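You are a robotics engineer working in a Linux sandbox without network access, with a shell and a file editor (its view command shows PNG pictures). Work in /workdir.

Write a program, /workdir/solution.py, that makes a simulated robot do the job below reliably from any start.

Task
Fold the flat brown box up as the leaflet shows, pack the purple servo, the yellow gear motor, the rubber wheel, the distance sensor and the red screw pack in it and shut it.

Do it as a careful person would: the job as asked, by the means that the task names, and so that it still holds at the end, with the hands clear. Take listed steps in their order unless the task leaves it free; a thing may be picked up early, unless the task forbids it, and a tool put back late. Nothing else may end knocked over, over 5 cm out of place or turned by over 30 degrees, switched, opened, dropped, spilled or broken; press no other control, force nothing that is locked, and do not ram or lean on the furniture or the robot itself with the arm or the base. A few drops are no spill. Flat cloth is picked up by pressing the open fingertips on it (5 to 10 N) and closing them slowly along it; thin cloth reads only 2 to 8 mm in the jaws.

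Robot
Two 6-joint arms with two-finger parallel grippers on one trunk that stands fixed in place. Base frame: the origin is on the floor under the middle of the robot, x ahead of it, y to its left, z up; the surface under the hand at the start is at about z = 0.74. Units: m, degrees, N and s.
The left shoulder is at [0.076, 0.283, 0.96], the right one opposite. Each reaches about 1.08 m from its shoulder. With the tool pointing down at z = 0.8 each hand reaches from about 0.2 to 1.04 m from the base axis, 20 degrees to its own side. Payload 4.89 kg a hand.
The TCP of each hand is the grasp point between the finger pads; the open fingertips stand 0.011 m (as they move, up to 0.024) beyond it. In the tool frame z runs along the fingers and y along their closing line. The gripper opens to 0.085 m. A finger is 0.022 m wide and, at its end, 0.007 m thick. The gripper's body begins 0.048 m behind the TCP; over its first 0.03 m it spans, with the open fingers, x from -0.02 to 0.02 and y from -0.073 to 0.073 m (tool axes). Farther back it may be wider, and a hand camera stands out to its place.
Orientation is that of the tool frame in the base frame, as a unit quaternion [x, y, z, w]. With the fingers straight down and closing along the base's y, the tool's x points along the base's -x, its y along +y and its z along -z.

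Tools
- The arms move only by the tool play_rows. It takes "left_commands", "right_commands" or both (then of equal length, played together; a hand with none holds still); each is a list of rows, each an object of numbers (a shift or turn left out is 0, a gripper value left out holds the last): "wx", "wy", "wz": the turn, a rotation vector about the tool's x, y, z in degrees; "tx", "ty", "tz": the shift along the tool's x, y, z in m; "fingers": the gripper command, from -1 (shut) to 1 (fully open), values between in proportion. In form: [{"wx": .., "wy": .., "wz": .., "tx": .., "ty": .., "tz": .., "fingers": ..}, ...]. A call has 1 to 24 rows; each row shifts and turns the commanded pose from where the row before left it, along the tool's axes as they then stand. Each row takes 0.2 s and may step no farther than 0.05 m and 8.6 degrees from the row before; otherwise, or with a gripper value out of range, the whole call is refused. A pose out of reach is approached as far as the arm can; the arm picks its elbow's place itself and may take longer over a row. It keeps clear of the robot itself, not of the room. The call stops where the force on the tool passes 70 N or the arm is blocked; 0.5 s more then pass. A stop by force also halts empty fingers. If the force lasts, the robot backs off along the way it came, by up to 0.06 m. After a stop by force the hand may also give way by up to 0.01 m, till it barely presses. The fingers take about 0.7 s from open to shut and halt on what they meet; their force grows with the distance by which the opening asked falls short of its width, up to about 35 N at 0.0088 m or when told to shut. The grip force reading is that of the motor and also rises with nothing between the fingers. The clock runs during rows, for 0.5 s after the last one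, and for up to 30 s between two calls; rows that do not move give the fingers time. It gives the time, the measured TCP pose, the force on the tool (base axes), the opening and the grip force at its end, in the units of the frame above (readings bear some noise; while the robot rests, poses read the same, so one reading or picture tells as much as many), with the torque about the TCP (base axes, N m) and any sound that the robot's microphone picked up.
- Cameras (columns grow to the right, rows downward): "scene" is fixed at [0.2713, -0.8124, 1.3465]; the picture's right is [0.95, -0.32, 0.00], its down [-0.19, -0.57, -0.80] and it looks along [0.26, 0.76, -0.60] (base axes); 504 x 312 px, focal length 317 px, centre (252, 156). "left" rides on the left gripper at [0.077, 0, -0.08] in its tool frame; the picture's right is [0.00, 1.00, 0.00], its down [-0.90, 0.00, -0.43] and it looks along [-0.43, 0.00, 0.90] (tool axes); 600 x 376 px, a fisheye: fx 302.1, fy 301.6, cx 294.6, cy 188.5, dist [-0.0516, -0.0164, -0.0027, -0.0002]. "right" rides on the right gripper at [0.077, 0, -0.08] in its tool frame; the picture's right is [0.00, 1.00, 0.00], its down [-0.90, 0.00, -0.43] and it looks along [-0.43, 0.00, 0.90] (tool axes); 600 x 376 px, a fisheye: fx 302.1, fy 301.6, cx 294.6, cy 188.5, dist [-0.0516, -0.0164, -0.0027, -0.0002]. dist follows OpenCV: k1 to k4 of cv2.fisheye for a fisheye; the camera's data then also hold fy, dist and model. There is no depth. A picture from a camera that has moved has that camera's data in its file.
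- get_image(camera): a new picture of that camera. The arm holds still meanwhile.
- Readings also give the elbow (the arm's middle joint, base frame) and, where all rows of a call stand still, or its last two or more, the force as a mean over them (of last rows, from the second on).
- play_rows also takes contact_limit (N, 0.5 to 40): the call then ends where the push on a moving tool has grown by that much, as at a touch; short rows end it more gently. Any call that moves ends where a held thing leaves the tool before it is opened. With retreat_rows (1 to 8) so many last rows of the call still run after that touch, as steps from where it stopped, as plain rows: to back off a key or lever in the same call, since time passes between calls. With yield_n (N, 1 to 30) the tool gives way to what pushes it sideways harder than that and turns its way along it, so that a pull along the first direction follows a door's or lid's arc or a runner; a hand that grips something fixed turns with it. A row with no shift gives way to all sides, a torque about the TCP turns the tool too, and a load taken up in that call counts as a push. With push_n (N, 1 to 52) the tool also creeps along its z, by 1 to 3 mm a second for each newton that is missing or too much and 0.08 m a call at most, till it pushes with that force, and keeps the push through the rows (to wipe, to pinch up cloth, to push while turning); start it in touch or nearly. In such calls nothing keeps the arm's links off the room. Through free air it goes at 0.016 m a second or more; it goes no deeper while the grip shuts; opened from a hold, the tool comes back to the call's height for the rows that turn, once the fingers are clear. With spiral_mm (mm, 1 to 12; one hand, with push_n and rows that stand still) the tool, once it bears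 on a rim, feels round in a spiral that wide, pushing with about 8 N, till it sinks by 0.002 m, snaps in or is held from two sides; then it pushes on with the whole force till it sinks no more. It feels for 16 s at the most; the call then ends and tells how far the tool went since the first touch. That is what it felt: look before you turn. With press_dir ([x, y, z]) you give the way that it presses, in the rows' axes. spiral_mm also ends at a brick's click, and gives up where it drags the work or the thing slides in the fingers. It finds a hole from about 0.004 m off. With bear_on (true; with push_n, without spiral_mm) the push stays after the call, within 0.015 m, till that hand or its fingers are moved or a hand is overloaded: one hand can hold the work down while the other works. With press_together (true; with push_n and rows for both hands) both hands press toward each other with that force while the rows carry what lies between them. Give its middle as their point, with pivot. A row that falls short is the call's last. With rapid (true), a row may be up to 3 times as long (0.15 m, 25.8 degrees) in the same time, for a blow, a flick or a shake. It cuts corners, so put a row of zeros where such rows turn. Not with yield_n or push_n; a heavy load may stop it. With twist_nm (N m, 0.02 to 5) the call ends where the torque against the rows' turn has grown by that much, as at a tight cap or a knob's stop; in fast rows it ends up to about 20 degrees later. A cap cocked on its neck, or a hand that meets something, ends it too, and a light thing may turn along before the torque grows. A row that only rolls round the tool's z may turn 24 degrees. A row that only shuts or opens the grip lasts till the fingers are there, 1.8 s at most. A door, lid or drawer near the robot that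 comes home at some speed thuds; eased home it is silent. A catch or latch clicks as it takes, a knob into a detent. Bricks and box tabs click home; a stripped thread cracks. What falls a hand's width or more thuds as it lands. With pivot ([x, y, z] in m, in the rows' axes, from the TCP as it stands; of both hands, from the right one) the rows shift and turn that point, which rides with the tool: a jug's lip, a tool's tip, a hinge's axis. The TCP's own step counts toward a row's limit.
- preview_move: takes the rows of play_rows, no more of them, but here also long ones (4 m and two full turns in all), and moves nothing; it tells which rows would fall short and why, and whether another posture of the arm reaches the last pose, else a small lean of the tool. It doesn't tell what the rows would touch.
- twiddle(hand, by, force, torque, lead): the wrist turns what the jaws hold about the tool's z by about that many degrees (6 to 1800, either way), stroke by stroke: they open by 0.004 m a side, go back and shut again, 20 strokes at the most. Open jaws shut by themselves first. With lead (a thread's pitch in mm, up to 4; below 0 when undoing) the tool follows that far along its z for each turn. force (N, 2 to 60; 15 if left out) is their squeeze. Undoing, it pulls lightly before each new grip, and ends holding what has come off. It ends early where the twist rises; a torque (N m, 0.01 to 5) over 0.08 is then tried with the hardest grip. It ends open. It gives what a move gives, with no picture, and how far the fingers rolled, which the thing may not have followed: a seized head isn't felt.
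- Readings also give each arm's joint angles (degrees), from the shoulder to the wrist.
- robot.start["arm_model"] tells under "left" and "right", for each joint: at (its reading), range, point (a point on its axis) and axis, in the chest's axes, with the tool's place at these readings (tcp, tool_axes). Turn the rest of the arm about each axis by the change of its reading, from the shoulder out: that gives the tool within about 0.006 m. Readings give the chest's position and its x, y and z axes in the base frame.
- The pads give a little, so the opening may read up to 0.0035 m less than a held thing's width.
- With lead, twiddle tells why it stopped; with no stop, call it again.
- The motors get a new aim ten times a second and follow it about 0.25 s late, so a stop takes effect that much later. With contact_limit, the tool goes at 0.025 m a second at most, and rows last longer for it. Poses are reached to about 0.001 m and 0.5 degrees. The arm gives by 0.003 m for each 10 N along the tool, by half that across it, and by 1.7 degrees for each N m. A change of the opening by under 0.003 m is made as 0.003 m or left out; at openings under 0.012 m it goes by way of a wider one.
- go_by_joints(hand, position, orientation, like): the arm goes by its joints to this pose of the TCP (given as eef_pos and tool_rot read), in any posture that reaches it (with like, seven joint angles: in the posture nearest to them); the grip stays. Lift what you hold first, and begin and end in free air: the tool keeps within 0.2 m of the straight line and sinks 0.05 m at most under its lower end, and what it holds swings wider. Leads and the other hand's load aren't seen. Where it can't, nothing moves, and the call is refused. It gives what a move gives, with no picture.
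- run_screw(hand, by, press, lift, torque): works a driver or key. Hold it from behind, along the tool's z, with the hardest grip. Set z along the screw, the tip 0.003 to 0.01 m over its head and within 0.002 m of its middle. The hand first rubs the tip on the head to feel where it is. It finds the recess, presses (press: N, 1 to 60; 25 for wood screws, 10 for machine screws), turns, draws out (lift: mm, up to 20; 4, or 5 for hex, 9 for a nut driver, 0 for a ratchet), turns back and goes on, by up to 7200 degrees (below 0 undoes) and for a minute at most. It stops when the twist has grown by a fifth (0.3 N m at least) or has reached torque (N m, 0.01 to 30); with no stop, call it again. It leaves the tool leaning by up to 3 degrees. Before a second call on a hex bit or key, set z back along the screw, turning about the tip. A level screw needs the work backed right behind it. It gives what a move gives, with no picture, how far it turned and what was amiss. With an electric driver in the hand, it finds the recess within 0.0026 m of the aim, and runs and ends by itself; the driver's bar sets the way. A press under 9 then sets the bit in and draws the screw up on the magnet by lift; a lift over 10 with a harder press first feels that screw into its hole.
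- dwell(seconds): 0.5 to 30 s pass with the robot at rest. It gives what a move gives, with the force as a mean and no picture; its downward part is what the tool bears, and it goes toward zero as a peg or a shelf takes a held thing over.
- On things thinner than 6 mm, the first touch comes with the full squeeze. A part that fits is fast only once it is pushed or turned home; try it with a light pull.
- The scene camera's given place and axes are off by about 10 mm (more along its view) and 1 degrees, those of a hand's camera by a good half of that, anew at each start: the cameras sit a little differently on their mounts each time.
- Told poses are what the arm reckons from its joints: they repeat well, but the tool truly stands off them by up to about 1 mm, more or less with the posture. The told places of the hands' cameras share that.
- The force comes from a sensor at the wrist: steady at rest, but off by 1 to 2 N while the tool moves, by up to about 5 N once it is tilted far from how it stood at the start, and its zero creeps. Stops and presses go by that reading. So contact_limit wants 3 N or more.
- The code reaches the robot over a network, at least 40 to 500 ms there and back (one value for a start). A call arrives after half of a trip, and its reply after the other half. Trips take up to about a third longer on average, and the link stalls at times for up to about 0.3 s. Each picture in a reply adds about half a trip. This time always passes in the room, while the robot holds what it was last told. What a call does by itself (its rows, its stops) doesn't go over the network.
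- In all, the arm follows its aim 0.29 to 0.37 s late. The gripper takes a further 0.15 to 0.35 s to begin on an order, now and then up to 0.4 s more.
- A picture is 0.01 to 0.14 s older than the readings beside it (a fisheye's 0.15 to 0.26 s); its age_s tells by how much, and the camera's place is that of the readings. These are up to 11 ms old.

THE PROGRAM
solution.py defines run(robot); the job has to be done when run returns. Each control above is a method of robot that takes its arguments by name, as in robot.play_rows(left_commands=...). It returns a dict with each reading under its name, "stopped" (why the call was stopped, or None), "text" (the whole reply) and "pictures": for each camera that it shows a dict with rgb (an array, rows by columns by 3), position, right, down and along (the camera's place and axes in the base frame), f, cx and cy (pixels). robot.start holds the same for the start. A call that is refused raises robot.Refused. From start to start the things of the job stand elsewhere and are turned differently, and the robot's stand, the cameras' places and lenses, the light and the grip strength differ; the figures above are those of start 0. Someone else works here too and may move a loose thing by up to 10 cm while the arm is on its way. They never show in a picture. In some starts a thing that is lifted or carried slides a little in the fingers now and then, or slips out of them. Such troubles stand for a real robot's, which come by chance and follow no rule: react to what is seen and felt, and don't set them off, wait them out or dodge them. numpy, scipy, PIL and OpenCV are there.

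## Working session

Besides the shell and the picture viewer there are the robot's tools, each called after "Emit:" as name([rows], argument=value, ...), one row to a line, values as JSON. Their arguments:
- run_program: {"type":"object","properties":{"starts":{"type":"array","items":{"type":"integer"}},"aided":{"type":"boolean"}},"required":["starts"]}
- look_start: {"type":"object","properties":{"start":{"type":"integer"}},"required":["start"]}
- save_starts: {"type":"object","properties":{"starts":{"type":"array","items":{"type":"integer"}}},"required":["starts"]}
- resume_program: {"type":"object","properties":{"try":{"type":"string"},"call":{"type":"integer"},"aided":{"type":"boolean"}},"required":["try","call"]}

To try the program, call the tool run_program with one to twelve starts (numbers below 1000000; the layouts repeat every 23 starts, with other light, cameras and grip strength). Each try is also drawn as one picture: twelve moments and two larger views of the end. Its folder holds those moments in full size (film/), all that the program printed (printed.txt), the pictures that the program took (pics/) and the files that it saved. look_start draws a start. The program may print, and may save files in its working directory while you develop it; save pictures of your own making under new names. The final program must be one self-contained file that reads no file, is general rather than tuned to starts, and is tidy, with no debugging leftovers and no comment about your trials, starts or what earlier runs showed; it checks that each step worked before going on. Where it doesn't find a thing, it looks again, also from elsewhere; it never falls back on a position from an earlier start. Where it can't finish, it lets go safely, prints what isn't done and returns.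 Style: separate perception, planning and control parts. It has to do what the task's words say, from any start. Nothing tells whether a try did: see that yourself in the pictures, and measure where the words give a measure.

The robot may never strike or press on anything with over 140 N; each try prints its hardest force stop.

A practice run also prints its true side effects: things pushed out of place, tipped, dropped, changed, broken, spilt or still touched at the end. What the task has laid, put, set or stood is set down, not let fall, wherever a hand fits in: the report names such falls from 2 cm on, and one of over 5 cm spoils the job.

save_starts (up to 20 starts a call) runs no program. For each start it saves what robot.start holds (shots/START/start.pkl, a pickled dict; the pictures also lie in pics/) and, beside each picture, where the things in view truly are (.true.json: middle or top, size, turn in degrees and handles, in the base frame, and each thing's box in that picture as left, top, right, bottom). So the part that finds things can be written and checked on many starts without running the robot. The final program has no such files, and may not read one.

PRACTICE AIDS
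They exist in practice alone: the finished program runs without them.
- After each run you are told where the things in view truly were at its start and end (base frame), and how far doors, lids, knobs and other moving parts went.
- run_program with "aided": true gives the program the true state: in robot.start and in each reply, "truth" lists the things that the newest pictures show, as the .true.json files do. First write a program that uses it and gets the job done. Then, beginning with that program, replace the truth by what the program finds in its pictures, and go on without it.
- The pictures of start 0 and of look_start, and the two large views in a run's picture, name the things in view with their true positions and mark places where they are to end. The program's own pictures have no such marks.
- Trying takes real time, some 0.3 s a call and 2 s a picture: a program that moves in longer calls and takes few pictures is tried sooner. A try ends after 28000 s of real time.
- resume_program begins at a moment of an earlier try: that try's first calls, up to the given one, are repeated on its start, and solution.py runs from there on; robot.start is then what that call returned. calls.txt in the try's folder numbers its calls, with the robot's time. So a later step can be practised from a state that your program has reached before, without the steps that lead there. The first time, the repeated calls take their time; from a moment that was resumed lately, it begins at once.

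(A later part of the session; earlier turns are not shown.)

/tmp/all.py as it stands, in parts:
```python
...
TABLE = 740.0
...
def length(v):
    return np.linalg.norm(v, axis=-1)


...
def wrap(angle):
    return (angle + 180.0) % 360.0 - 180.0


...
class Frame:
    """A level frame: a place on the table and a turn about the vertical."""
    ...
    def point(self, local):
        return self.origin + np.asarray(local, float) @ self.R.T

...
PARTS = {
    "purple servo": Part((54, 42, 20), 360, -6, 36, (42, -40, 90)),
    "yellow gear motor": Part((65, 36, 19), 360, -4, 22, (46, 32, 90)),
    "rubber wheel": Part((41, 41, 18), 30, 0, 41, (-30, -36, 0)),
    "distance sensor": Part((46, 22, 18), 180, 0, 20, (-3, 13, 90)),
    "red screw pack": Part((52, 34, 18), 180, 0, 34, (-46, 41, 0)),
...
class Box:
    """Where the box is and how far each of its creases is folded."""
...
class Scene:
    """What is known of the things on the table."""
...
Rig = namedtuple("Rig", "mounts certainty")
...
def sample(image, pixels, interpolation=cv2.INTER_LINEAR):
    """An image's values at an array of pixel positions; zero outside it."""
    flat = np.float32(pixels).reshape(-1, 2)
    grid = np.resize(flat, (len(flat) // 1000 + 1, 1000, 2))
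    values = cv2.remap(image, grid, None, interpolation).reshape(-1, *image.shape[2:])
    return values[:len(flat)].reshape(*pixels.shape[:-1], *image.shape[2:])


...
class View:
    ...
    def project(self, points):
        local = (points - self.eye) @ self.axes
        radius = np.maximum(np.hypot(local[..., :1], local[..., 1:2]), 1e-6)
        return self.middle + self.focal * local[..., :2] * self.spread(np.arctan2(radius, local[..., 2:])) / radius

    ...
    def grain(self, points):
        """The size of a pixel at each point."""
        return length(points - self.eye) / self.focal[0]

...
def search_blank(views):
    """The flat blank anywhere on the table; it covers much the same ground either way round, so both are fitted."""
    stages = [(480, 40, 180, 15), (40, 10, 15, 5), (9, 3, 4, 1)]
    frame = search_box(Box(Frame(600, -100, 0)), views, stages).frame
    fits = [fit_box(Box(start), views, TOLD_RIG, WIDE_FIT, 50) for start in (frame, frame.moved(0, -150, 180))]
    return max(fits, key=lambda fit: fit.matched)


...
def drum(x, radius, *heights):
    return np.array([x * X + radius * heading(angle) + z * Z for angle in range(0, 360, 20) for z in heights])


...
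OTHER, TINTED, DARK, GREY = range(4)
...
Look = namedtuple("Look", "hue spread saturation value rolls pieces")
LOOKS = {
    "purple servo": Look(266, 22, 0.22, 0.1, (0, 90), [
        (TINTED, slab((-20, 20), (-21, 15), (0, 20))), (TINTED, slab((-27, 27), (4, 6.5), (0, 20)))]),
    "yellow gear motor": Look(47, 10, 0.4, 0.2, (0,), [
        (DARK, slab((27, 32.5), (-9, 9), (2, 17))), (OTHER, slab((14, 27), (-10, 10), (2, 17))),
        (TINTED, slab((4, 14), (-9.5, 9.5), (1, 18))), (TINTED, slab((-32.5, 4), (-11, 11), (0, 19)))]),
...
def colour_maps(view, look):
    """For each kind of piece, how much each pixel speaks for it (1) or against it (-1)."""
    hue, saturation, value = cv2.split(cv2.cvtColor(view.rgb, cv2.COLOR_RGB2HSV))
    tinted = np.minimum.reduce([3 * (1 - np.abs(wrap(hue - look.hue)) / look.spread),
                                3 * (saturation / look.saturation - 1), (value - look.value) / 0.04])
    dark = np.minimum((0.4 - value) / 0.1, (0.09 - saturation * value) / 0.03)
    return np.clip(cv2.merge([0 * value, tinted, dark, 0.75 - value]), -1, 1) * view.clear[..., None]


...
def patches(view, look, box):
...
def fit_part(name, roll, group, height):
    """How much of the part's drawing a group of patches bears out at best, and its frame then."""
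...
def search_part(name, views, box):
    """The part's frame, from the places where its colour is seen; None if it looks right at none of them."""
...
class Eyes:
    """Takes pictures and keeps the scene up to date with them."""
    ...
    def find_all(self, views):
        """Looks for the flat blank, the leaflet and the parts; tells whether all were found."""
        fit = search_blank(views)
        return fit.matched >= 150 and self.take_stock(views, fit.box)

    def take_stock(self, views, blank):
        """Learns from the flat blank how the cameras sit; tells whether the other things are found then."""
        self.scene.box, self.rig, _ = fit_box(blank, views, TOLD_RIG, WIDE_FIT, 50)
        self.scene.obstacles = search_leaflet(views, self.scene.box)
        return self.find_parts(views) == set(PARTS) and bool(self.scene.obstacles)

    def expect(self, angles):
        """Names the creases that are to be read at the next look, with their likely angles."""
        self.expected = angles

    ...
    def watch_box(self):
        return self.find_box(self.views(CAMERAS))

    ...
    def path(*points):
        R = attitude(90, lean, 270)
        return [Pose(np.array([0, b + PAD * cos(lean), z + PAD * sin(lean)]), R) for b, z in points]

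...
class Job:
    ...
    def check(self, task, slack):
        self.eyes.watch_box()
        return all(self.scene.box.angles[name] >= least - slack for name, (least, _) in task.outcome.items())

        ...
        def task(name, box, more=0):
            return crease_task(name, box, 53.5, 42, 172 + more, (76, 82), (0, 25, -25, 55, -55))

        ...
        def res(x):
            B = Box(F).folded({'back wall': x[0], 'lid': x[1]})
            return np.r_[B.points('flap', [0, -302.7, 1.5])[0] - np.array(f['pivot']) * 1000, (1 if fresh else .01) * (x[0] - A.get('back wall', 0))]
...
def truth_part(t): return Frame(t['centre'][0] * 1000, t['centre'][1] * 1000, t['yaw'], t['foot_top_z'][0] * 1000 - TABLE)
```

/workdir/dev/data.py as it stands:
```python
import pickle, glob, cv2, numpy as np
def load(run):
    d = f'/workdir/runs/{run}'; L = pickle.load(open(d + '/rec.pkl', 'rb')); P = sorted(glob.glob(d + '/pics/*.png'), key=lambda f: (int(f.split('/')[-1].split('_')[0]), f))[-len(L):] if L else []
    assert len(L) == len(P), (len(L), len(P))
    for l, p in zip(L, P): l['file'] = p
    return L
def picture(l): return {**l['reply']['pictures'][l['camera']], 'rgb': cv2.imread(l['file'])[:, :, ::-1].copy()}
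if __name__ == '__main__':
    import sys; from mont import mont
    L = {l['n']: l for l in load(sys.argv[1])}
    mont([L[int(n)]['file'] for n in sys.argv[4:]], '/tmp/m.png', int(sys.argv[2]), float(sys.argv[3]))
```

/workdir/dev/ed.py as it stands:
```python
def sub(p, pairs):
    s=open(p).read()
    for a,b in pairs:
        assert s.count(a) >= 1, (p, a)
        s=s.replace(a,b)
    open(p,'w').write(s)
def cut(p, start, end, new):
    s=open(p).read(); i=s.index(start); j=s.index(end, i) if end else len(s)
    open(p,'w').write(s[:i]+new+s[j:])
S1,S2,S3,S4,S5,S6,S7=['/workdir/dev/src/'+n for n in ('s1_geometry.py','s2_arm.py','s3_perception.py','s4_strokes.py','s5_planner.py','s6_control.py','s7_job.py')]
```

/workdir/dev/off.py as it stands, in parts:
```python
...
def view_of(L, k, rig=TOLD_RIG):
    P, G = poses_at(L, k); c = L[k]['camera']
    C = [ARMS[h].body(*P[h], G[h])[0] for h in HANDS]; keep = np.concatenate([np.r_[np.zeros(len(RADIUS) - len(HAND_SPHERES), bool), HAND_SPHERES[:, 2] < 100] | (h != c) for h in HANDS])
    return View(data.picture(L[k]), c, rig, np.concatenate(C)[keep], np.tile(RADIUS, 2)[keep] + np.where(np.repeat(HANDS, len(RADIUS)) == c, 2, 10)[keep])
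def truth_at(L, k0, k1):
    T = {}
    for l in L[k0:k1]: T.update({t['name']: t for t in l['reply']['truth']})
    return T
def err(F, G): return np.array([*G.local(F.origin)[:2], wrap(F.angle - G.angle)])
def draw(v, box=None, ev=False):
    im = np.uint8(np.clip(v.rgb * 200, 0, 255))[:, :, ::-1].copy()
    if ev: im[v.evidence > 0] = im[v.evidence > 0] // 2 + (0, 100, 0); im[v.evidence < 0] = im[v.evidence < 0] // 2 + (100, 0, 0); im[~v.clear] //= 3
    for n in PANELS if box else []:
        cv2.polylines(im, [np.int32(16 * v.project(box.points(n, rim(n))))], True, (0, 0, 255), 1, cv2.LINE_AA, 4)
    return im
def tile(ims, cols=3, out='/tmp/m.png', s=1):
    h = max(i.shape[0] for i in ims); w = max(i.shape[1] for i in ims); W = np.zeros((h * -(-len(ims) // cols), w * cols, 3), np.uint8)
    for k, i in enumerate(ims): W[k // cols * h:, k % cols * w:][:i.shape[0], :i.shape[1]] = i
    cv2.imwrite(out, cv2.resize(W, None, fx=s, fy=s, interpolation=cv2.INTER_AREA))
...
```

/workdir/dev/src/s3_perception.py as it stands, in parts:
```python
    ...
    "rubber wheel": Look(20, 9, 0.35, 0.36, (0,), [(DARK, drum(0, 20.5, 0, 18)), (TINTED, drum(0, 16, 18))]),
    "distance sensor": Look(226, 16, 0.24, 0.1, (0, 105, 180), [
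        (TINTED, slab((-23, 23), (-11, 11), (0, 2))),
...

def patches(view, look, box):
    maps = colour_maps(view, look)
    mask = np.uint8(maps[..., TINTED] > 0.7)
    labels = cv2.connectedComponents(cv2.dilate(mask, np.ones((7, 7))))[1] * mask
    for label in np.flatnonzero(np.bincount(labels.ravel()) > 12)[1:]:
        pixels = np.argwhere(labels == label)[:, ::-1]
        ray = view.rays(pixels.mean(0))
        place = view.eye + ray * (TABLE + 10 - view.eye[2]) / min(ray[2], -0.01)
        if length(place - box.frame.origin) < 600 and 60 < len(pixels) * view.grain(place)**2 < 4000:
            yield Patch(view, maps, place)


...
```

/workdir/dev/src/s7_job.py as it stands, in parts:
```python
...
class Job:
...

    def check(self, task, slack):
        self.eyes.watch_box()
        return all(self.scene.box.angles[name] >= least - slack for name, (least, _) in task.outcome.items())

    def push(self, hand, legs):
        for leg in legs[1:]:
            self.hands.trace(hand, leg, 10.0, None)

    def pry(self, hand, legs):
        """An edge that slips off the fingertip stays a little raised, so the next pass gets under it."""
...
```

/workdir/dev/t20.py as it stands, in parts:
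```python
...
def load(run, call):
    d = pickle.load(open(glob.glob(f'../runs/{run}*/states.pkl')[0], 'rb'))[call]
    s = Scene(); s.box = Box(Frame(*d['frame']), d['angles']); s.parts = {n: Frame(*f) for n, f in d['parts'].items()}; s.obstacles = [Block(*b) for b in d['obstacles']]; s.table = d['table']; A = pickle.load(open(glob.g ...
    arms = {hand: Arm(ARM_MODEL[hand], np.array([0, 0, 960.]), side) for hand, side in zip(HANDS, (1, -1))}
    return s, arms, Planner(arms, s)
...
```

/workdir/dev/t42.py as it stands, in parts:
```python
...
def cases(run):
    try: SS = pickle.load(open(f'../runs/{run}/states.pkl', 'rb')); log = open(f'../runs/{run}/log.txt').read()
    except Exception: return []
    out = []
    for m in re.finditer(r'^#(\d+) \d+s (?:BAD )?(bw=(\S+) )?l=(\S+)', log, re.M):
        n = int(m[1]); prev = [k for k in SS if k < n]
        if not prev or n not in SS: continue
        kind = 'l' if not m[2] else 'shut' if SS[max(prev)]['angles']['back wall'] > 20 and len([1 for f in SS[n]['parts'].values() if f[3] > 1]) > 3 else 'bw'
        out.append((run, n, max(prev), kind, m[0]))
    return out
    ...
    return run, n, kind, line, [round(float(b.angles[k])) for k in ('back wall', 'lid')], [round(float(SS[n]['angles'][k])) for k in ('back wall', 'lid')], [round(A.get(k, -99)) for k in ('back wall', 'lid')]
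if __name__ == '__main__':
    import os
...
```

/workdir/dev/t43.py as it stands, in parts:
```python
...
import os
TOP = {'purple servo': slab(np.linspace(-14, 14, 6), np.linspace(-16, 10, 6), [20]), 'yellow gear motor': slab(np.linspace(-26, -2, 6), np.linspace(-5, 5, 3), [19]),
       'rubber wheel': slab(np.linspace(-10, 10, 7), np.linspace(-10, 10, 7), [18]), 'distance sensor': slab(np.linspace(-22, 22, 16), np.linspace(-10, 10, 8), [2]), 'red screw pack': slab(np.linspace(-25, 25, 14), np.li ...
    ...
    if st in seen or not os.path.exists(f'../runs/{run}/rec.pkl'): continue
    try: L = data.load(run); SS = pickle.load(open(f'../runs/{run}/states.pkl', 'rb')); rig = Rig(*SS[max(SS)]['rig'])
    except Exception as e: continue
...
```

```bash
cd /workdir/dev; export OMP_NUM_THREADS=1; cp -r src /tmp/src_before; python3 - <<'EOF'
from ed import *
sub(S3, [('''    """For each kind of piece, how much each pixel speaks for it (1) or against it (-1)."""
    hue, saturation, value = cv2.split(cv2.cvtColor(view.rgb, cv2.COLOR_RGB2HSV))
    tinted = np.minimum.reduce([3 * (1 - np.abs(wrap(hue - look.hue)) / look.spread),
''', '''    """For each kind of piece, how much each pixel speaks for it (1) or against it (-1); glare falsifies hues."""
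    hue, saturation, value = cv2.split(cv2.cvtColor(view.rgb, cv2.COLOR_RGB2HSV))
    glare = np.clip((np.float32(view.lens["rgb"].max(-1)) - 220) / 25, 0, 1)
    tinted = np.minimum.reduce([3 * (1 - np.abs(wrap(hue - look.hue)) / (look.spread * (1 + glare))),
''')])
EOF
cat > t44.py <<'EOF'
from off import *
import os, multiprocessing as mp
import off
new_maps = off.colour_maps
def old_maps(view, look):
    hue, saturation, value = cv2.split(cv2.cvtColor(view.rgb, cv2.COLOR_RGB2HSV))
    tinted = np.minimum.reduce([3 * (1 - np.abs(wrap(hue - look.hue)) / look.spread), 3 * (saturation / look.saturation - 1), (value - look.value) / 0.04])
    dark = np.minimum((0.4 - value) / 0.1, (0.09 - saturation * value) / 0.03)
    return np.clip(cv2.merge([0 * value, tinted, dark, 0.75 - value]), -1, 1) * view.clear[..., None]
out = pickle.load(open('hsv.pkl', 'rb')); runs = {}
for run in sorted(os.listdir('../runs'), reverse=True):
    st = run.split('start')[-1]
    if st in runs or not os.path.exists(f'../runs/{run}/states.pkl'): continue
    try: L = data.load(run)
    except Exception: continue
    if len(L) >= 40 and 'truth' in L[0]['reply']: runs[st] = run
def work(o):
    n, st, call = o[:3]; run = runs[st]; L = data.load(run); SS = pickle.load(open(f'../runs/{run}/states.pkl', 'rb')); S = SS[max([k for k in SS if k <= call] or [min(SS)])]
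    k = [l['n'] for l in L].index(call); v = view_of(L, k, Rig(*SS[max(SS)]['rig'])); box = Box(Frame(*S['frame']), S['angles']); G = truth_part([t for t in L[k]['reply']['truth'] if t['name'] == n][0]); res = []
    for m in (old_maps, new_maps):
        off.colour_maps = m; F = search_part(n, [v], box)
        res.append(F and (np.round(err(F, G)[:2 if 'wheel' in n else 3]).tolist(), round(float(max(fit_part(n, 0, [p], G.origin[2] - TABLE)[0] for p in patches(v, LOOKS[n], box))), 2)))
    return n[-5:], st, call, round(o[4], 1), round(float(o[5])), res
C = [o for n, lo in (('rubber wheel', 5.6), ('yellow gear motor', 2.5)) for o in out if o[0] == n and o[5] > lo and o[4] < 1.8 and o[6] > .45]
C += [o for n in PARTS for o in sorted([o for o in out if o[0] == n and o[4] < 1.3], key=lambda o: -o[7])[:4]]
with mp.Pool(2) as p:
    for r in p.imap(work, C): print(*r)
EOF
time python3 t44.py
```

```text
wheel 367 35 1.6 6 [([2.0, -3.0], 0.56), ([2.0, -3.0], 0.56)]
wheel 365 621 1.5 7 [([-1.0, -4.0], 0.47), ([-1.0, -4.0], 0.47)]
wheel 363 13 1.6 6 [([-2.0, 1.0], 0.43), ([-2.0, 1.0], 0.44)]
wheel 361 556 1.3 6 [([2.0, 0.0], 0.56), ([2.0, 0.0], 0.56)]
wheel 360 593 1.0 6 [([-1.0, -1.0], 0.67), ([-1.0, -1.0], 0.67)]
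wheel 357 8 1.6 6 [([3.0, 1.0], 0.43), ([3.0, 1.0], 0.43)]
wheel 357 27 1.5 6 [([4.0, 1.0], 0.58), ([4.0, 1.0], 0.59)]
wheel 356 531 1.0 6 [([-0.0, 1.0], 0.66), ([-0.0, 1.0], 0.67)]
wheel 354 516 0.8 6 [([1.0, -0.0], 0.76), ([1.0, -0.0], 0.78)]
wheel 352 622 1.2 8 [([-3.0, -1.0], 0.44), ([-3.0, -1.0], 0.56)]
wheel 351 26 1.7 6 [([-4.0, 2.0], 0.6), ([-4.0, 2.0], 0.6)]
wheel 351 29 1.5 6 [([-4.0, 2.0], 0.59), ([-3.0, 2.0], 0.62)]
wheel 351 40 1.2 6 [([-2.0, 1.0], 0.66), ([-2.0, 1.0], 0.67)]
wheel 351 675 1.3 6 [([-3.0, 2.0], 0.54), ([-3.0, 2.0], 0.55)]
wheel 349 508 0.8 6 [([-1.0, -1.0], 0.69), ([-1.0, -1.0], 0.74)]
wheel 349 564 0.8 7 [([-1.0, 0.0], 0.75), ([-1.0, -0.0], 0.79)]
wheel 303 129 0.8 6 [([0.0, 0.0], 0.72), ([0.0, 0.0], 0.73)]
wheel 303 155 1.2 6 [([-0.0, -2.0], 0.69), ([-0.0, -2.0], 0.7)]
wheel 319 411 1.5 7 [([-1.0, -2.0], 0.58), ([-0.0, -2.0], 0.58)]
wheel 251 476 1.3 6 [([-3.0, 2.0], 0.62), ([-3.0, 2.0], 0.63)]
wheel 251 510 0.8 8 [([-1.0, 1.0], 0.58), ([-1.0, 0.0], 0.74)]
wheel 250 412 1.5 9 [None, ([-2.0, -4.0], 0.36)]
wheel 244 20 1.2 6 [([-0.0, 1.0], 0.61), ([-0.0, 1.0], 0.61)]
wheel 244 417 1.3 6 [([-0.0, 0.0], 0.64), ([-0.0, 0.0], 0.64)]
wheel 241 30 1.3 6 [([-1.0, 1.0], 0.64), ([-1.0, 1.0], 0.64)]
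wheel 202 8 1.6 6 [([-0.0, -1.0], 0.44), ([-0.0, -1.0], 0.47)]
wheel 202 9 1.8 7 [([0.0, -1.0], 0.23), ([0.0, -1.0], 0.27)]
wheel 202 13 1.6 6 [([-1.0, -2.0], 0.34), ([-1.0, -2.0], 0.35)]
wheel 202 43 1.4 6 [([-2.0, -0.0], 0.45), ([-2.0, -0.0], 0.45)]
wheel 150 8 1.7 8 [([-1.0, -2.0], 0.19), ([-1.0, -2.0], 0.29)]
wheel 150 12 1.4 6 [([-2.0, -2.0], 0.51), ([-2.0, -2.0], 0.52)]
wheel 150 27 1.5 6 [([1.0, 1.0], 0.6), ([1.0, 1.0], 0.6)]
wheel 165 499 1.4 6 [([2.0, -2.0], 0.49), ([2.0, -2.0], 0.49)]
wheel 144 30 1.5 7 [([-1.0, 1.0], 0.46), ([-0.0, 1.0], 0.51)]
wheel 144 401 1.3 6 [([-0.0, 1.0], 0.65), ([-0.0, 1.0], 0.66)]
wheel 144 453 0.7 7 [([1.0, 0.0], 0.71), ([0.0, -0.0], 0.76)]
wheel 144 458 1.4 6 [([5.0, -5.0], 0.33), ([4.0, -4.0], 0.43)]
wheel 141 454 1.0 6 [([1.0, 0.0], 0.62), ([1.0, -0.0], 0.63)]
motor 367 8 1.5 10 [([-2.0, 1.0, -5.0], 0.26), ([-2.0, 1.0, -4.0], 0.55)]
motor 367 12 1.4 13 [None, ([0.0, 1.0, 1.0], 0.48)]
motor 367 16 1.7 13 [None, ([1.0, 2.0, 6.0], 0.45)]
motor 367 24 1.4 13 [None, ([-0.0, -2.0, 1.0], 0.55)]
motor 363 28 1.6 4 [([-0.0, -2.0, -3.0], 0.51), ([-0.0, -2.0, -3.0], 0.51)]
motor 347 8 1.6 4 [([-1.0, -1.0, 5.0], 0.44), ([-1.0, -1.0, 5.0], 0.43)]
motor 352 622 0.8 4 [([2.0, 2.0, 4.0], 0.65), ([2.0, 2.0, 4.0], 0.65)]
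motor 351 753 1.0 3 [([-18.0, 15.0, -175.0], 0.13), ([-18.0, 15.0, -175.0], 0.13)]
motor 349 508 1.0 9 [([-23.0, 0.0, -180.0], 0.51), ([-23.0, -0.0, -180.0], 0.76)]
motor 251 12 1.5 3 [([-0.0, -1.0, 0.0], 0.76), ([-0.0, -1.0, 0.0], 0.76)]
motor 251 472 0.7 5 [([0.0, 1.0, 0.0], 0.71), ([1.0, 1.0, -1.0], 0.86)]
motor 250 412 1.3 7 [([5.0, -1.0, 0.0], 0.61), ([4.0, -1.0, -2.0], 0.69)]
motor 150 457 1.0 4 [([-24.0, 0.0, -176.0], 0.64), ([-24.0, 0.0, -176.0], 0.64)]
motor 144 27 1.5 4 [([2.0, 2.0, -5.0], 0.51), ([2.0, 2.0, -5.0], 0.51)]
motor 144 420 0.8 3 [([-2.0, -0.0, -0.0], 0.66), ([-1.0, -0.0, -0.0], 0.69)]
motor 144 435 0.8 7 [([-2.0, 1.0, -2.0], 0.66), ([-2.0, 1.0, -0.0], 0.89)]
motor 144 458 1.2 13 [None, None]
motor 141 454 0.8 4 [([-0.0, 0.0, 2.0], 0.82), ([-0.0, 0.0, 2.0], 0.82)]
motor 140 464 1.1 5 [([-8.0, -0.0, 0.0], 0.6), ([-8.0, -0.0, 0.0], 0.6)]
servo 140 552 1.3 2 [None, None]
servo 230 502 0.8 -2 [([-4.0, -0.0, 0.0], 0.57), ([-4.0, -0.0, 0.0], 0.57)]
servo 351 753 1.0 -1 [None, None]
servo 144 420 1.3 2 [([-18.0, -1.0, 173.0], 0.25), ([-18.0, -1.0, 173.0], 0.25)]
motor 354 565 0.7 -1 [([1.0, 0.0, -1.0], 0.89), ([1.0, 0.0, -1.0], 0.89)]
motor 154 467 0.7 0 [([-0.0, 1.0, 0.0], 0.9), ([-0.0, 1.0, 0.0], 0.9)]
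motor 362 20 1.3 0 [([4.0, -2.0, -4.0], 0.67), ([4.0, -2.0, -4.0], 0.67)]
motor 355 596 0.7 0 [([-1.0, 1.0, -1.0], 0.91), ([-1.0, 1.0, -1.0], 0.91)]
wheel 230 502 0.8 1 [([0.0, -0.0], 0.77), ([0.0, -0.0], 0.77)]
wheel 230 468 0.8 1 [([-0.0, -1.0], 0.81), ([-0.0, -1.0], 0.81)]
wheel 154 501 0.8 2 [([-1.0, -0.0], 0.8), ([-1.0, -0.0], 0.8)]
wheel 368 615 0.8 2 [([-0.0, 1.0], 0.76), ([-0.0, 1.0], 0.76)]
ensor 318 517 0.8 -2 [([0.0, 1.0, 0.0], 0.37), ([0.0, 1.0, 0.0], 0.37)]
ensor 356 604 0.8 1 [([-1.0, 1.0, 0.0], 0.29), ([-1.0, 1.0, 0.0], 0.29)]
ensor 355 631 0.8 -1 [([-1.0, 1.0, 0.0], 0.32), ([-1.0, 1.0, 0.0], 0.32)]
ensor 314 525 0.8 1 [([-0.0, -0.0, 2.0], 0.27), ([-0.0, -0.0, 2.0], 0.27)]
 pack 144 458 0.9 3 [([3.0, 0.0, -180.0], 0.72), ([3.0, 0.0, -180.0], 0.72)]
 pack 144 30 1.2 3 [([1.0, 1.0, -180.0], 0.7), ([1.0, 1.0, -180.0], 0.7)]
 pack 351 713 0.9 4 [([-1.0, -0.0, -180.0], 0.78), ([-1.0, -0.0, -180.0], 0.78)]
 pack 349 549 0.8 4 [([-1.0, 0.0, 179.0], 0.79), ([-1.0, 0.0, 179.0], 0.79)]
real	0m17.031s
user	0m32.257s
sys	0m0.418s
```

```bash
cd /workdir/dev; export OMP_NUM_THREADS=1; cat > t45.py <<'EOF'
from off import *
import os, off
out = pickle.load(open('hsv.pkl', 'rb')); runs = {}
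for run in sorted(os.listdir('../runs'), reverse=True):
    st = run.split('start')[-1]
    if st in runs or not os.path.exists(f'../runs/{run}/states.pkl'): continue
    try: L = data.load(run)
    except Exception: continue
    if len(L) >= 40 and 'truth' in L[0]['reply']: runs[st] = run
def get(o):
    n, st, call = o[:3]; run = runs[st]; L = data.load(run); SS = pickle.load(open(f'../runs/{run}/states.pkl', 'rb')); S = SS[max([k for k in SS if k <= call] or [min(SS)])]
    k = [l['n'] for l in L].index(call); v = view_of(L, k, Rig(*SS[max(SS)]['rig'])); box = Box(Frame(*S['frame']), S['angles']); G = truth_part([t for t in L[k]['reply']['truth'] if t['name'] == n][0])
    return v, box, G
if __name__ == '__main__':
    n = 'distance sensor'; ims = []; base = LOOKS[n]
    for o in sorted([o for o in out if o[0] == n and o[4] < 0.9], key=lambda o: o[6])[:8]:
        v, box, G = get(o); x, y = np.int32(v.project(G.point([0, 0, 5]))); res = []; col = [draw(v)]
        for sat in (0.24, 0.18, 0.14):
            LOOKS[n] = look = base._replace(saturation=sat); F = search_part(n, [v], box); P = list(patches(v, look, box))
            res.append(F and (np.round(err(F, G)).tolist(), round(float(max(fit_part(n, 0, [p], G.origin[2] - TABLE)[0] for p in P)), 2), len(P)))
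            col.append(np.repeat(np.uint8(127 + 127 * colour_maps(v, look)[..., TINTED])[..., None], 3, 2))
        print(o[1:3], np.round(o[5:], 2), res)
        ims.append(np.vstack([cv2.resize(cv2.copyMakeBorder(c, 50, 50, 50, 50, 0)[y:y + 100, x:x + 100], None, fx=2, fy=2) for c in col]))
    tile(ims, 8)
EOF
python3 t45.py
```

```text
('144', 439) [0.51 0.28 0.61] [([-0.0, -1.0, -180.0], 0.35, 1), ([-0.0, -1.0, 0.0], 0.55, 1), ([-0.0, -1.0, -180.0], 0.59, 1)]
('245', 522) [0.48 0.29 0.73] [([-0.0, -0.0, -178.0], 0.26, 1), ([-0.0, -0.0, 2.0], 0.48, 1), ([0.0, -0.0, 2.0], 0.51, 1)]
('252', 526) [0.05 0.29 0.72] [([3.0, -1.0, -180.0], 0.14, 1), ([3.0, -1.0, -180.0], 0.34, 1), ([3.0, -1.0, 0.0], 0.39, 1)]
('314', 525) [1.08 0.29 0.77] [([-0.0, -0.0, 2.0], 0.27, 1), ([-0.0, -0.0, 0.0], 0.42, 1), ([-0.0, -1.0, -180.0], 0.45, 1)]
('145', 502) [-0.15  0.3   0.66] [([-0.0, -0.0, 1.0], 0.37, 1), ([-0.0, -0.0, 1.0], 0.53, 1), ([0.0, -0.0, -179.0], 0.57, 1)]
('244', 507) [0.39 0.3  0.73] [([-0.0, 1.0, 2.0], 0.33, 1), ([-0.0, 1.0, 0.0], 0.48, 1), ([-0.0, 1.0, 0.0], 0.51, 1)]
('249', 548) [1.7  0.3  0.73] [([-2.0, 1.0, 2.0], 0.29, 1), ([-1.0, 1.0, 2.0], 0.42, 1), ([-1.0, 1.0, 2.0], 0.45, 1)]
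('150', 508) [-1.24  0.3   0.72] [([-2.0, -0.0, 0.0], 0.26, 1), ([-2.0, -0.0, 2.0], 0.41, 1), ([-1.0, -0.0, 0.0], 0.45, 1)]
```

View /tmp/m.png

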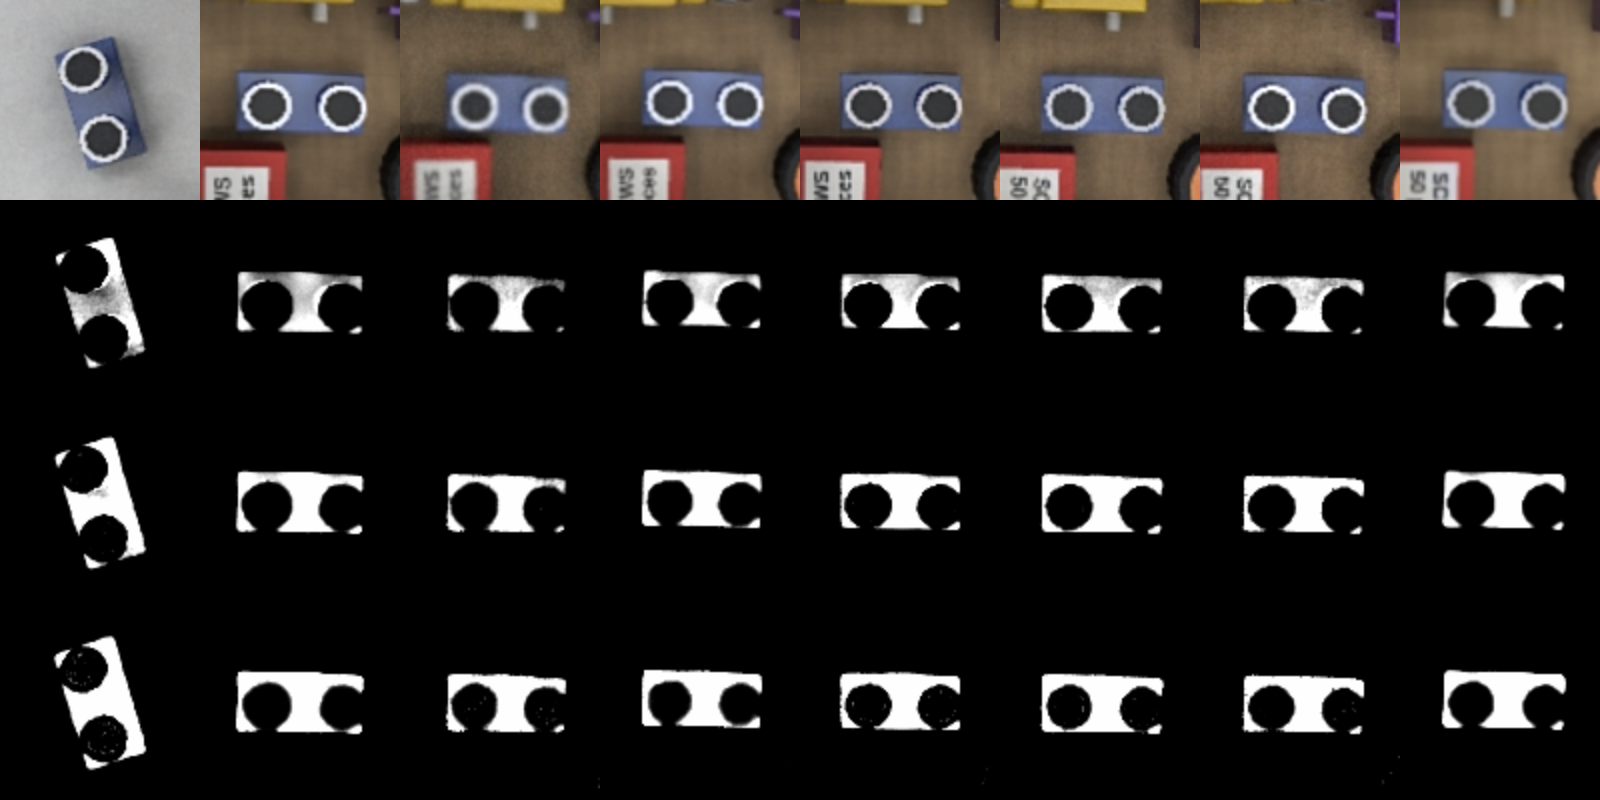

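```bash
cd /workdir/dev; export OMP_NUM_THREADS=1; cat > t46.py <<'EOF'
from t45 import *
import multiprocessing as mp
def shares(n, V, box, G):
    look = LOOKS[n]; found = sorted((p for v in V for p in patches(v, look, box)), key=lambda p: p.doubt); true, false, cnt = -1, -1, 0
    while found:
        place = found[0].place; group = [p for p in found if length(p.place - place) < 35][:3]; found = [p for p in found if length(p.place - place) >= 35]
        for roll in look.rolls:
            share, F = fit_part(n, roll, group, 0); s = share * (0.7 if roll else 1)
            if length(F.origin - G.origin) < 30: true = max(true, s)
            else: false = max(false, s); cnt += 1
            if share > .55: break
    return round(float(true), 2), round(float(false), 2), cnt
def work(st):
    run = runs[st]; L = data.load(run); SS = pickle.load(open(f'../runs/{run}/states.pkl', 'rb')); S = SS[min(SS)]
    if L[0]['n'] > 8 or L[0]['camera'] != 'scene' or min(SS) > 60: return None
    N = sum(l['n'] <= min(SS) for l in L); V = [view_of(L, k, Rig(*S['rig'])) for k in range(N)]; box = Box(Frame(*S['frame'])); T = truth_at(L, 0, N); res = {}
    n = 'distance sensor'; base = LOOKS[n]
    for sat in (0.24, 0.2, 0.17):
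        LOOKS[n] = base._replace(saturation=sat); res[sat] = shares(n, V, box, truth_part(T[n]))
    LOOKS[n] = base
    for n in PARTS:
        if n != 'distance sensor': res[n[-5:]] = shares(n, V, box, truth_part(T[n]))
    return st, res
with mp.Pool(2) as p: R = [r for r in p.imap(work, runs) if r]
print(len(R))
for key in R[0][1]:
    A = np.array([r[1][key] for r in R]); print(key, 'true', np.percentile(A[:, 0], [0, 5, 50]), 'false', np.percentile(A[:, 1], [50, 95, 100]), 'count', A[:, 2].mean(), A[:, 2].max(), 'worst gap', [(R[k][0], A[k, :2].tolist()) for k in np.argsort(A[:, 0] - A[:, 1])[:3]])
EOF
time python3 t46.py
```

```text
multiprocessing.pool.RemoteTraceback: 
"""
Traceback (most recent call last):
  File "/workdir/dev/t46.py", line 14, in work
    run = runs[st]; L = data.load(run); SS = pickle.load(open(f'../runs/{run}/states.pkl', 'rb')); S = SS[min(SS)]
                                                                                                          ~~~^^^^
ValueError: min() iterable argument is empty
"""

The above exception was the direct cause of the following exception:

Traceback (most recent call last):
  File "/workdir/dev/t46.py", line 24, in <module>
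    with mp.Pool(2) as p: R = [r for r in p.imap(work, runs) if r]
                                          ~~~~~~^^^^^^^^^^^^
ValueError: min() iterable argument is empty

real	1m41.219s
user	3m19.535s
sys	0m0.541s
```

```bash
cd /workdir/dev; export OMP_NUM_THREADS=1; python3 - <<'EOF'
from ed import *
sub('t46.py', [("'rb')); S = SS[min(SS)]\n", "'rb'))\n    if not SS: return None\n    S = SS[min(SS)]\n")])
EOF
time python3 t46.py
```

```text
66
0.24 true [0.1  0.24 0.42] false [-1.    0.35  0.41] count 0.3181818181818182 6.0 worst gap [('368', [0.34, 0.41]), ('147', [0.36, 0.31]), ('144', [0.49, 0.41])]
0.2 true [0.11 0.32 0.46] false [-1.    0.4   0.43] count 0.5454545454545454 6.0 worst gap [('368', [0.37, 0.42]), ('316', [0.35, 0.33]), ('357', [0.48, 0.43])]
0.17 true [0.11 0.37 0.49] false [-1.    0.4   0.43] count 1.2272727272727273 12.0 worst gap [('368', [0.39, 0.4]), ('316', [0.38, 0.34]), ('357', [0.51, 0.43])]
servo true [-1.    0.38  0.61] false [-1.   -1.    0.24] count 0.030303030303030304 2.0 worst gap [('171', [-1.0, 0.24]), ('245', [0.14, -1.0]), ('362', [0.22, -1.0])]
motor true [-1.    0.52  0.58] false [-1.   -1.    0.03] count 0.030303030303030304 2.0 worst gap [('171', [-1.0, 0.03]), ('316', [0.46, -1.0]), ('353', [0.52, -1.0])]
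wheel true [0.43 0.46 0.54] false [-1.   -1.   -0.37] count 0.030303030303030304 1.0 worst gap [('146', [0.62, -0.37]), ('364', [0.52, -0.67]), ('312', [0.43, -1.0])]
 pack true [-1.    0.48  0.66] false [-1. -1.  0.] count 0.12121212121212122 4.0 worst gap [('171', [-1.0, 0.0]), ('347', [0.73, -0.22]), ('359', [0.66, -0.3])]
real	3m16.940s
user	6m22.408s
sys	0m0.984s
```

```bash
cd /workdir/dev; export OMP_NUM_THREADS=1; cat > t47.py <<'EOF'
from t45 import *
ims = []
for st, n in [(s, 'distance sensor') for s in ('368', '147', '144', '316', '357')] + [('245', 'purple servo'), ('362', 'purple servo')]:
    run = runs[st]; L = data.load(run); SS = pickle.load(open(f'../runs/{run}/states.pkl', 'rb')); S = SS[min(SS)]
    N = sum(l['n'] <= min(SS) for l in L); V = [view_of(L, k, Rig(*S['rig'])) for k in range(N)]; box = Box(Frame(*S['frame'])); T = truth_at(L, 0, N); G = truth_part(T[n])
    look = LOOKS[n]; found = sorted((p for v in V for p in patches(v, look, box)), key=lambda p: p.doubt); print(st, n, 'true', G.origin, 'box', box.frame.origin)
    while found:
        place = found[0].place; group = [p for p in found if length(p.place - place) < 35][:3]; found = [p for p in found if length(p.place - place) >= 35]
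        res = [fit_part(n, roll, group, 0) for roll in look.rolls]; print('  ', np.round(place), [(V.index(p.view), round(p.doubt, 1)) for p in group], [(round(float(s), 2), np.round(F.origin[:2] - G.origin[:2]).tolist()) for s, F in res])
        for p in group:
            x, y = np.int32(p.view.project(p.place)); im = cv2.resize(cv2.copyMakeBorder(draw(p.view), 40, 40, 40, 40, 0)[y:y + 80, x:x + 80], None, fx=2, fy=2); cv2.putText(im, f'{st} {V.index(p.view)}', (2, 12), 0, .4, (0, 255, 255)); ims.append(im)
tile(ims, 10)
EOF
python3 t47.py
```

```text
368 distance sensor true [707.  32. 740.] box [ 423.83 -108.34  740.  ]
   [698.  28. 750.] [(7, np.float64(2.5)), (4, np.float64(2.5)), (10, np.float64(2.5))] [(0.34, [5.0, 2.0]), (0.16, [-1.0, -5.0]), (-0.0, [-11.0, -8.0])]
   [-50.  76. 750.] [(0, np.float64(12.5))] [(0.41, [-769.0, 55.0]), (0.29, [-764.0, 34.0]), (0.12, [-750.0, 31.0])]
   [ 61. -60. 750.] [(11, np.float64(13.4))] [(0.39, [-657.0, -78.0]), (0.17, [-654.0, -98.0]), (0.12, [-648.0, -110.0])]
147 distance sensor true [451. 136. 740.] box [ 449.4  -127.19  740.  ]
   [452. 137. 750.] [(3, np.float64(1.4)), (1, np.float64(1.5)), (12, np.float64(2.4))] [(0.36, [1.0, 1.0]), (0.13, [1.0, 1.0]), (-0.25, [-2.0, 3.0])]
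   [ 40. -98. 750.] [(11, np.float64(13.8))] [(0.31, [-420.0, -217.0]), (0.32, [-391.0, -193.0]), (0.04, [-413.0, -250.0])]
144 distance sensor true [545. 166. 740.] box [364.16 -32.19 740.  ]
   [542. 163. 750.] [(3, np.float64(1.4)), (1, np.float64(1.7)), (7, np.float64(2.1))] [(0.49, [1.0, -0.0]), (0.24, [-2.0, 0.0]), (-0.1, [-5.0, -1.0])]
   [-53. -18. 750.] [(0, np.float64(12.8))] [(0.41, [-604.0, -165.0]), (0.27, [-604.0, -187.0]), (0.15, [-593.0, -195.0])]
316 distance sensor true [590. -72. 740.] box [ 368.57 -161.71  740.  ]
   [586. -76. 750.] [(4, np.float64(1.8)), (10, np.float64(1.8)), (3, np.float64(1.9))] [(0.3, [2.0, 1.0]), (0.21, [2.0, 0.0]), (-0.09, [-7.0, -7.0])]
357 distance sensor true [617. 170. 740.] box [ 439.17 -156.03  740.  ]
   [615. 169. 750.] [(3, np.float64(1.5)), (1, np.float64(2.3)), (12, np.float64(2.7))] [(0.43, [2.0, 2.0]), (0.25, [0.0, 3.0]), (-0.07, [-6.0, 2.0])]
245 purple servo true [257. 113. 740.] box [ 399.89 -163.96  740.  ]
   [253. 112. 750.] [(12, np.float64(2.5)), (0, np.float64(4.9)), (10, np.float64(6.2))] [(0.14, [-2.0, 1.0]), (0.17, [-4.0, 2.0])]
362 purple servo true [266. 148. 740.] box [ 368.47 -161.16  740.  ]
   [265. 148. 750.] [(12, np.float64(2.3)), (7, np.float64(5.8)), (0, np.float64(6.0))] [(0.22, [-2.0, 2.0]), (0.16, [-1.0, -1.0])]
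```

View /tmp/m.png

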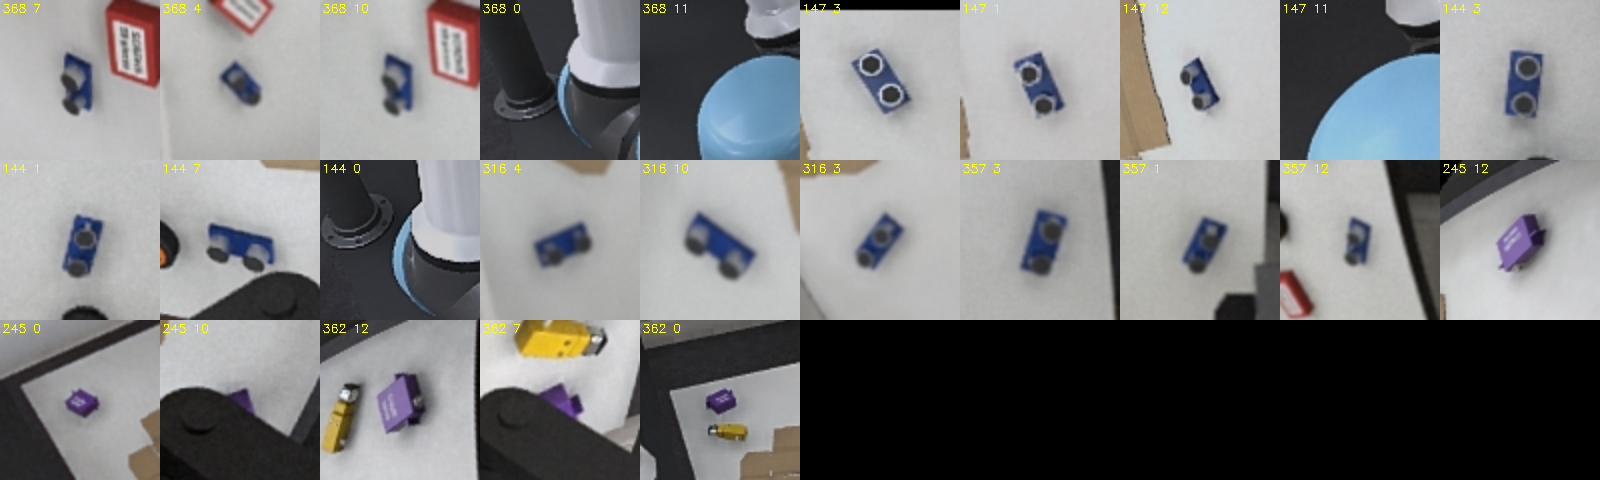

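```bash
cd /workdir/dev; export OMP_NUM_THREADS=1; cat > t48.py <<'EOF'
from t45 import *
import multiprocessing as mp
LOOKS['distance sensor'] = LOOKS['distance sensor']._replace(saturation=0.18)
def work(st):
    run = runs[st]; L = data.load(run); SS = pickle.load(open(f'../runs/{run}/states.pkl', 'rb'))
    if not SS or st == '171': return []
    if L[0]['n'] > 8 or L[0]['camera'] != 'scene' or min(SS) > 60: return []
    S = SS[min(SS)]; N = sum(l['n'] <= min(SS) for l in L); V = [view_of(L, k, Rig(*S['rig'])) for k in range(N)]; box = Box(Frame(*S['frame'])); T = truth_at(L, 0, N); res = []
    for n in PARTS:
        if n not in T: continue
        G = truth_part(T[n])
        for k, v in enumerate(V):
            for p in patches(v, LOOKS[n], box):
                ring = sample(v.evidence, v.project(p.place + drum(0, 45, -10)))
                lit = sample(v.rgb[..., 1] * v.clear, v.project(p.place + drum(0, 45, -10)))
                res.append((st, n[-5:], k, length(p.place - G.origin) < 60, np.abs(ring).mean(), (lit > 0.4).mean(), *p.place[:2]))
    return res
with mp.Pool(2) as p: R = [r for rs in p.imap(work, runs) for r in rs]
for t in (True, False):
    A = np.array([r[4:6] for r in R if r[3] == t]); print(t, len(A)); print(np.percentile(A, [0, 1, 5, 50, 90, 95, 99, 100], axis=0).T)
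print([(r[:3], np.round(r[4:], 2).tolist()) for r in R if not r[3] and r[4] > .2][:40])
print([(r[:3], np.round(r[4:], 2).tolist()) for r in R if r[3] and r[4] < .2][:30])
EOF
time python3 t48.py
```

```text
True 3279
[[0.   0.5  0.61 0.97 1.   1.   1.   1.  ]
 [0.   0.5  0.61 1.   1.   1.   1.   1.  ]]
False 34
[[0.   0.   0.   0.   0.84 0.88 0.97 1.  ]
 [0.   0.   0.   0.06 0.54 0.57 0.8  0.89]]
[(('364', 'wheel', 0), [0.83, 0.44, 493.48, 60.85]), (('364', 'wheel', 2), [0.76, 0.22, 500.32, 63.69]), (('364', 'wheel', 3), [0.85, 0.44, 493.7, 60.34]), (('364', 'wheel', 5), [0.78, 0.28, 499.81, 63.42]), (('364', 'wheel', 6), [0.87, 0.61, 490.01, 58.13]), (('364', 'wheel', 8), [0.78, 0.39, 493.91, 61.36]), (('364', 'wheel', 9), [0.91, 0.39, 492.97, 58.66]), (('364', 'wheel', 12), [0.7, 0.28, 491.95, 58.81]), (('355', 'ensor', 11), [0.35, 0.56, 412.07, 33.17]), (('148', 'ensor', 0), [0.63, 0.56, 375.74, 291.55]), (('148', 'ensor', 11), [0.55, 0.5, 373.19, 293.8]), (('146', 'wheel', 13), [1.0, 0.89, 667.65, -333.88])]
[(('251', 'servo', 10), [0.0, 0.0, 442.85, 114.35])]
real	0m36.308s
user	1m9.387s
sys	0m0.839s
```

```bash
cd /workdir/dev; export OMP_NUM_THREADS=1; cat > t49.py <<'EOF'
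from t45 import *
import multiprocessing as mp, re
def work(st):
    run = runs[st]; res = []
    if not pickle.load(open(f'../runs/{run}/states.pkl', 'rb')): return res
    for m in re.finditer(r'^#(\d+) see (\w+ \w+(?: [a-z]+)?) ', open(f'../runs/{run}/log.txt').read(), re.M):
        try: v, box, G = get((m[2], st, int(m[1])))
        except Exception: continue
        P = [p for p in patches(v, LOOKS[m[2]], box) if length(p.place - G.origin) < 45]
        res.append((st, m[2][-5:], int(m[1]), max([np.abs(sample(v.evidence, v.project(p.place + drum(0, 45, -10)))).mean() for p in P] or [-1])))
    return res
with mp.Pool(2) as p: R = [r for rs in p.imap(work, runs) for r in rs]
print(len(R), np.percentile([r[3] for r in R], [0, 1, 5, 50])); print([(r[:3], round(float(r[3]), 2)) for r in sorted(R, key=lambda r: r[3])[:12]])
EOF
time python3 t49.py
```

```text
633 [0.56 0.77 0.85 1.  ]
[(('348', 'motor', 581), 0.56), (('141', 'motor', 454), 0.61), (('244', 'ensor', 488), 0.72), (('359', 'ensor', 585), 0.73), (('165', 'ensor', 495), 0.75), (('349', 'ensor', 545), 0.76), (('317', ' pack', 528), 0.76), (('368', 'ensor', 632), 0.78), (('365', 'motor', 640), 0.78), (('319', 'motor', 430), 0.78), (('315', ' pack', 525), 0.78), (('250', 'motor', 431), 0.78)]
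real	0m15.702s
user	0m28.301s
sys	0m0.985s
```

```bash
cd /workdir/dev; export OMP_NUM_THREADS=1; python3 - <<'EOF'
from ed import *
sub(S3, [('''def patches(view, look, box):
    maps''', '''def patches(view, look, box):
    """The spots of a part's colour that lie near the box, are of a fitting size and have table or card round them."""
    maps'''),
('''        if length(place - box.frame.origin) < 600 and 60 < len(pixels) * view.grain(place)**2 < 4000:
            yield''', '''        area, ground = len(pixels) * view.grain(place)**2, sample(view.evidence, view.project(place + drum(0, 45, -10)))
        if length(place - box.frame.origin) < 600 and 60 < area < 4000 and np.abs(ground).mean() > 0.25:
            yield'''),
('Look(226, 16, 0.24,', 'Look(226, 16, 0.18,')])
sub(S7, [('''    def check(self, task, slack):
        self.eyes.watch_box()
        return all(self.scene.box.angles[name] >= least - slack for name, (least, _) in task.outcome.items())
''', '''    def check(self, task, slack):
        """Tells whether the creases kept their angles; if not, they are read once more at the next look."""
        self.eyes.watch_box()
        seen = {name: self.scene.box.angles[name] for name in task.outcome}
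        if all(seen[name] >= least - slack for name, (least, _) in task.outcome.items()):
            return True
        self.eyes.expect(seen)
        return False
''')])
EOF
awk 'length>120{print FILENAME":"FNR}' src/*.py
cat > t50.py <<'EOF'
from t45 import *
import multiprocessing as mp
class Fake: pass
def work(st):
    run = runs[st]; L = data.load(run); SS = pickle.load(open(f'../runs/{run}/states.pkl', 'rb'))
    if not SS or st == '171' or L[0]['n'] > 8 or L[0]['camera'] != 'scene' or min(SS) > 60: return None
    S = SS[min(SS)]; N = sum(l['n'] <= min(SS) for l in L); V = [view_of(L, k) for k in range(N)]; T = truth_at(L, 0, N); s = Scene(); e = Eyes(None, ARMS, None, s)
    ok1 = e.find_all(V[:5]); E1 = {n: length(s.parts[n].origin - truth_part(T[n]).origin) if n in s.parts else 999 for n in PARTS if n in T}
    ok2 = e.take_stock(V, s.box); E2 = {n: length(s.parts[n].origin - truth_part(T[n]).origin) if n in s.parts else 999 for n in PARTS if n in T}
    return st, ok1, ok2, {n[-5:]: round(float(v)) for n, v in E1.items() if v > 15}, {n[-5:]: round(float(v)) for n, v in E2.items() if v > 8}
with mp.Pool(2) as p:
    k = 0
    for r in p.imap(work, runs):
        k += bool(r)
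        if r and (not r[1] or not r[2] or r[3] or r[4]): print(r, flush=True)
print(k)
EOF
time timeout 570 python3 t50.py
```

```text
multiprocessing.pool.RemoteTraceback: 
"""
Traceback (most recent call last):
  File "/workdir/dev/t50.py", line 9, in work
    ok2 = e.take_stock(V, s.box); E2 = {n: length(s.parts[n].origin - truth_part(T[n]).origin) if n in s.parts else 999 for n in PARTS if n in T}
  File "/tmp/all.py", line 836, in take_stock
    self.scene.box, self.rig, _ = fit_box(blank, views, TOLD_RIG, WIDE_FIT, 50)
                                  ~~~~~~~^^^^^^^^^^^^^^^^^^^^^^^^^^^^^^^^^^^^^^
  File "/tmp/all.py", line 566, in fit_box
    creases = [name for name, angle in start.angles.items() if abs(angle) > 3]
                                       ^^^^^^^^^^^^
AttributeError: 'NoneType' object has no attribute 'angles'
"""

The above exception was the direct cause of the following exception:

Traceback (most recent call last):
  File "/workdir/dev/t50.py", line 13, in <module>
    for r in p.imap(work, runs):
             ~~~~~~^^^^^^^^^^^^
AttributeError: 'NoneType' object has no attribute 'angles'

real	0m2.623s
user	0m3.888s
sys	0m0.157s
```

```bash
cd /workdir/dev; export OMP_NUM_THREADS=1; python3 - <<'EOF'
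from ed import *
sub('t50.py', [("    ok2 = e.take_stock", "    if s.box is None: return st, False, False, run, (search_blank(V[:5]).matched, search_blank(V).matched, [(l['n'], l['camera']) for l in L[:6]])\n    ok2 = e.take_stock")])
EOF
time timeout 570 python3 t50.py
```

```text
('364', False, False, '083_start364', (np.int64(188), np.int64(350), [(1, 'scene'), (2, 'left'), (3, 'right'), (6, 'scene'), (7, 'left'), (8, 'right')]))
('245', True, True, {}, {'servo': 9})
65
real	6m28.786s
user	12m46.566s
sys	0m1.212s
```

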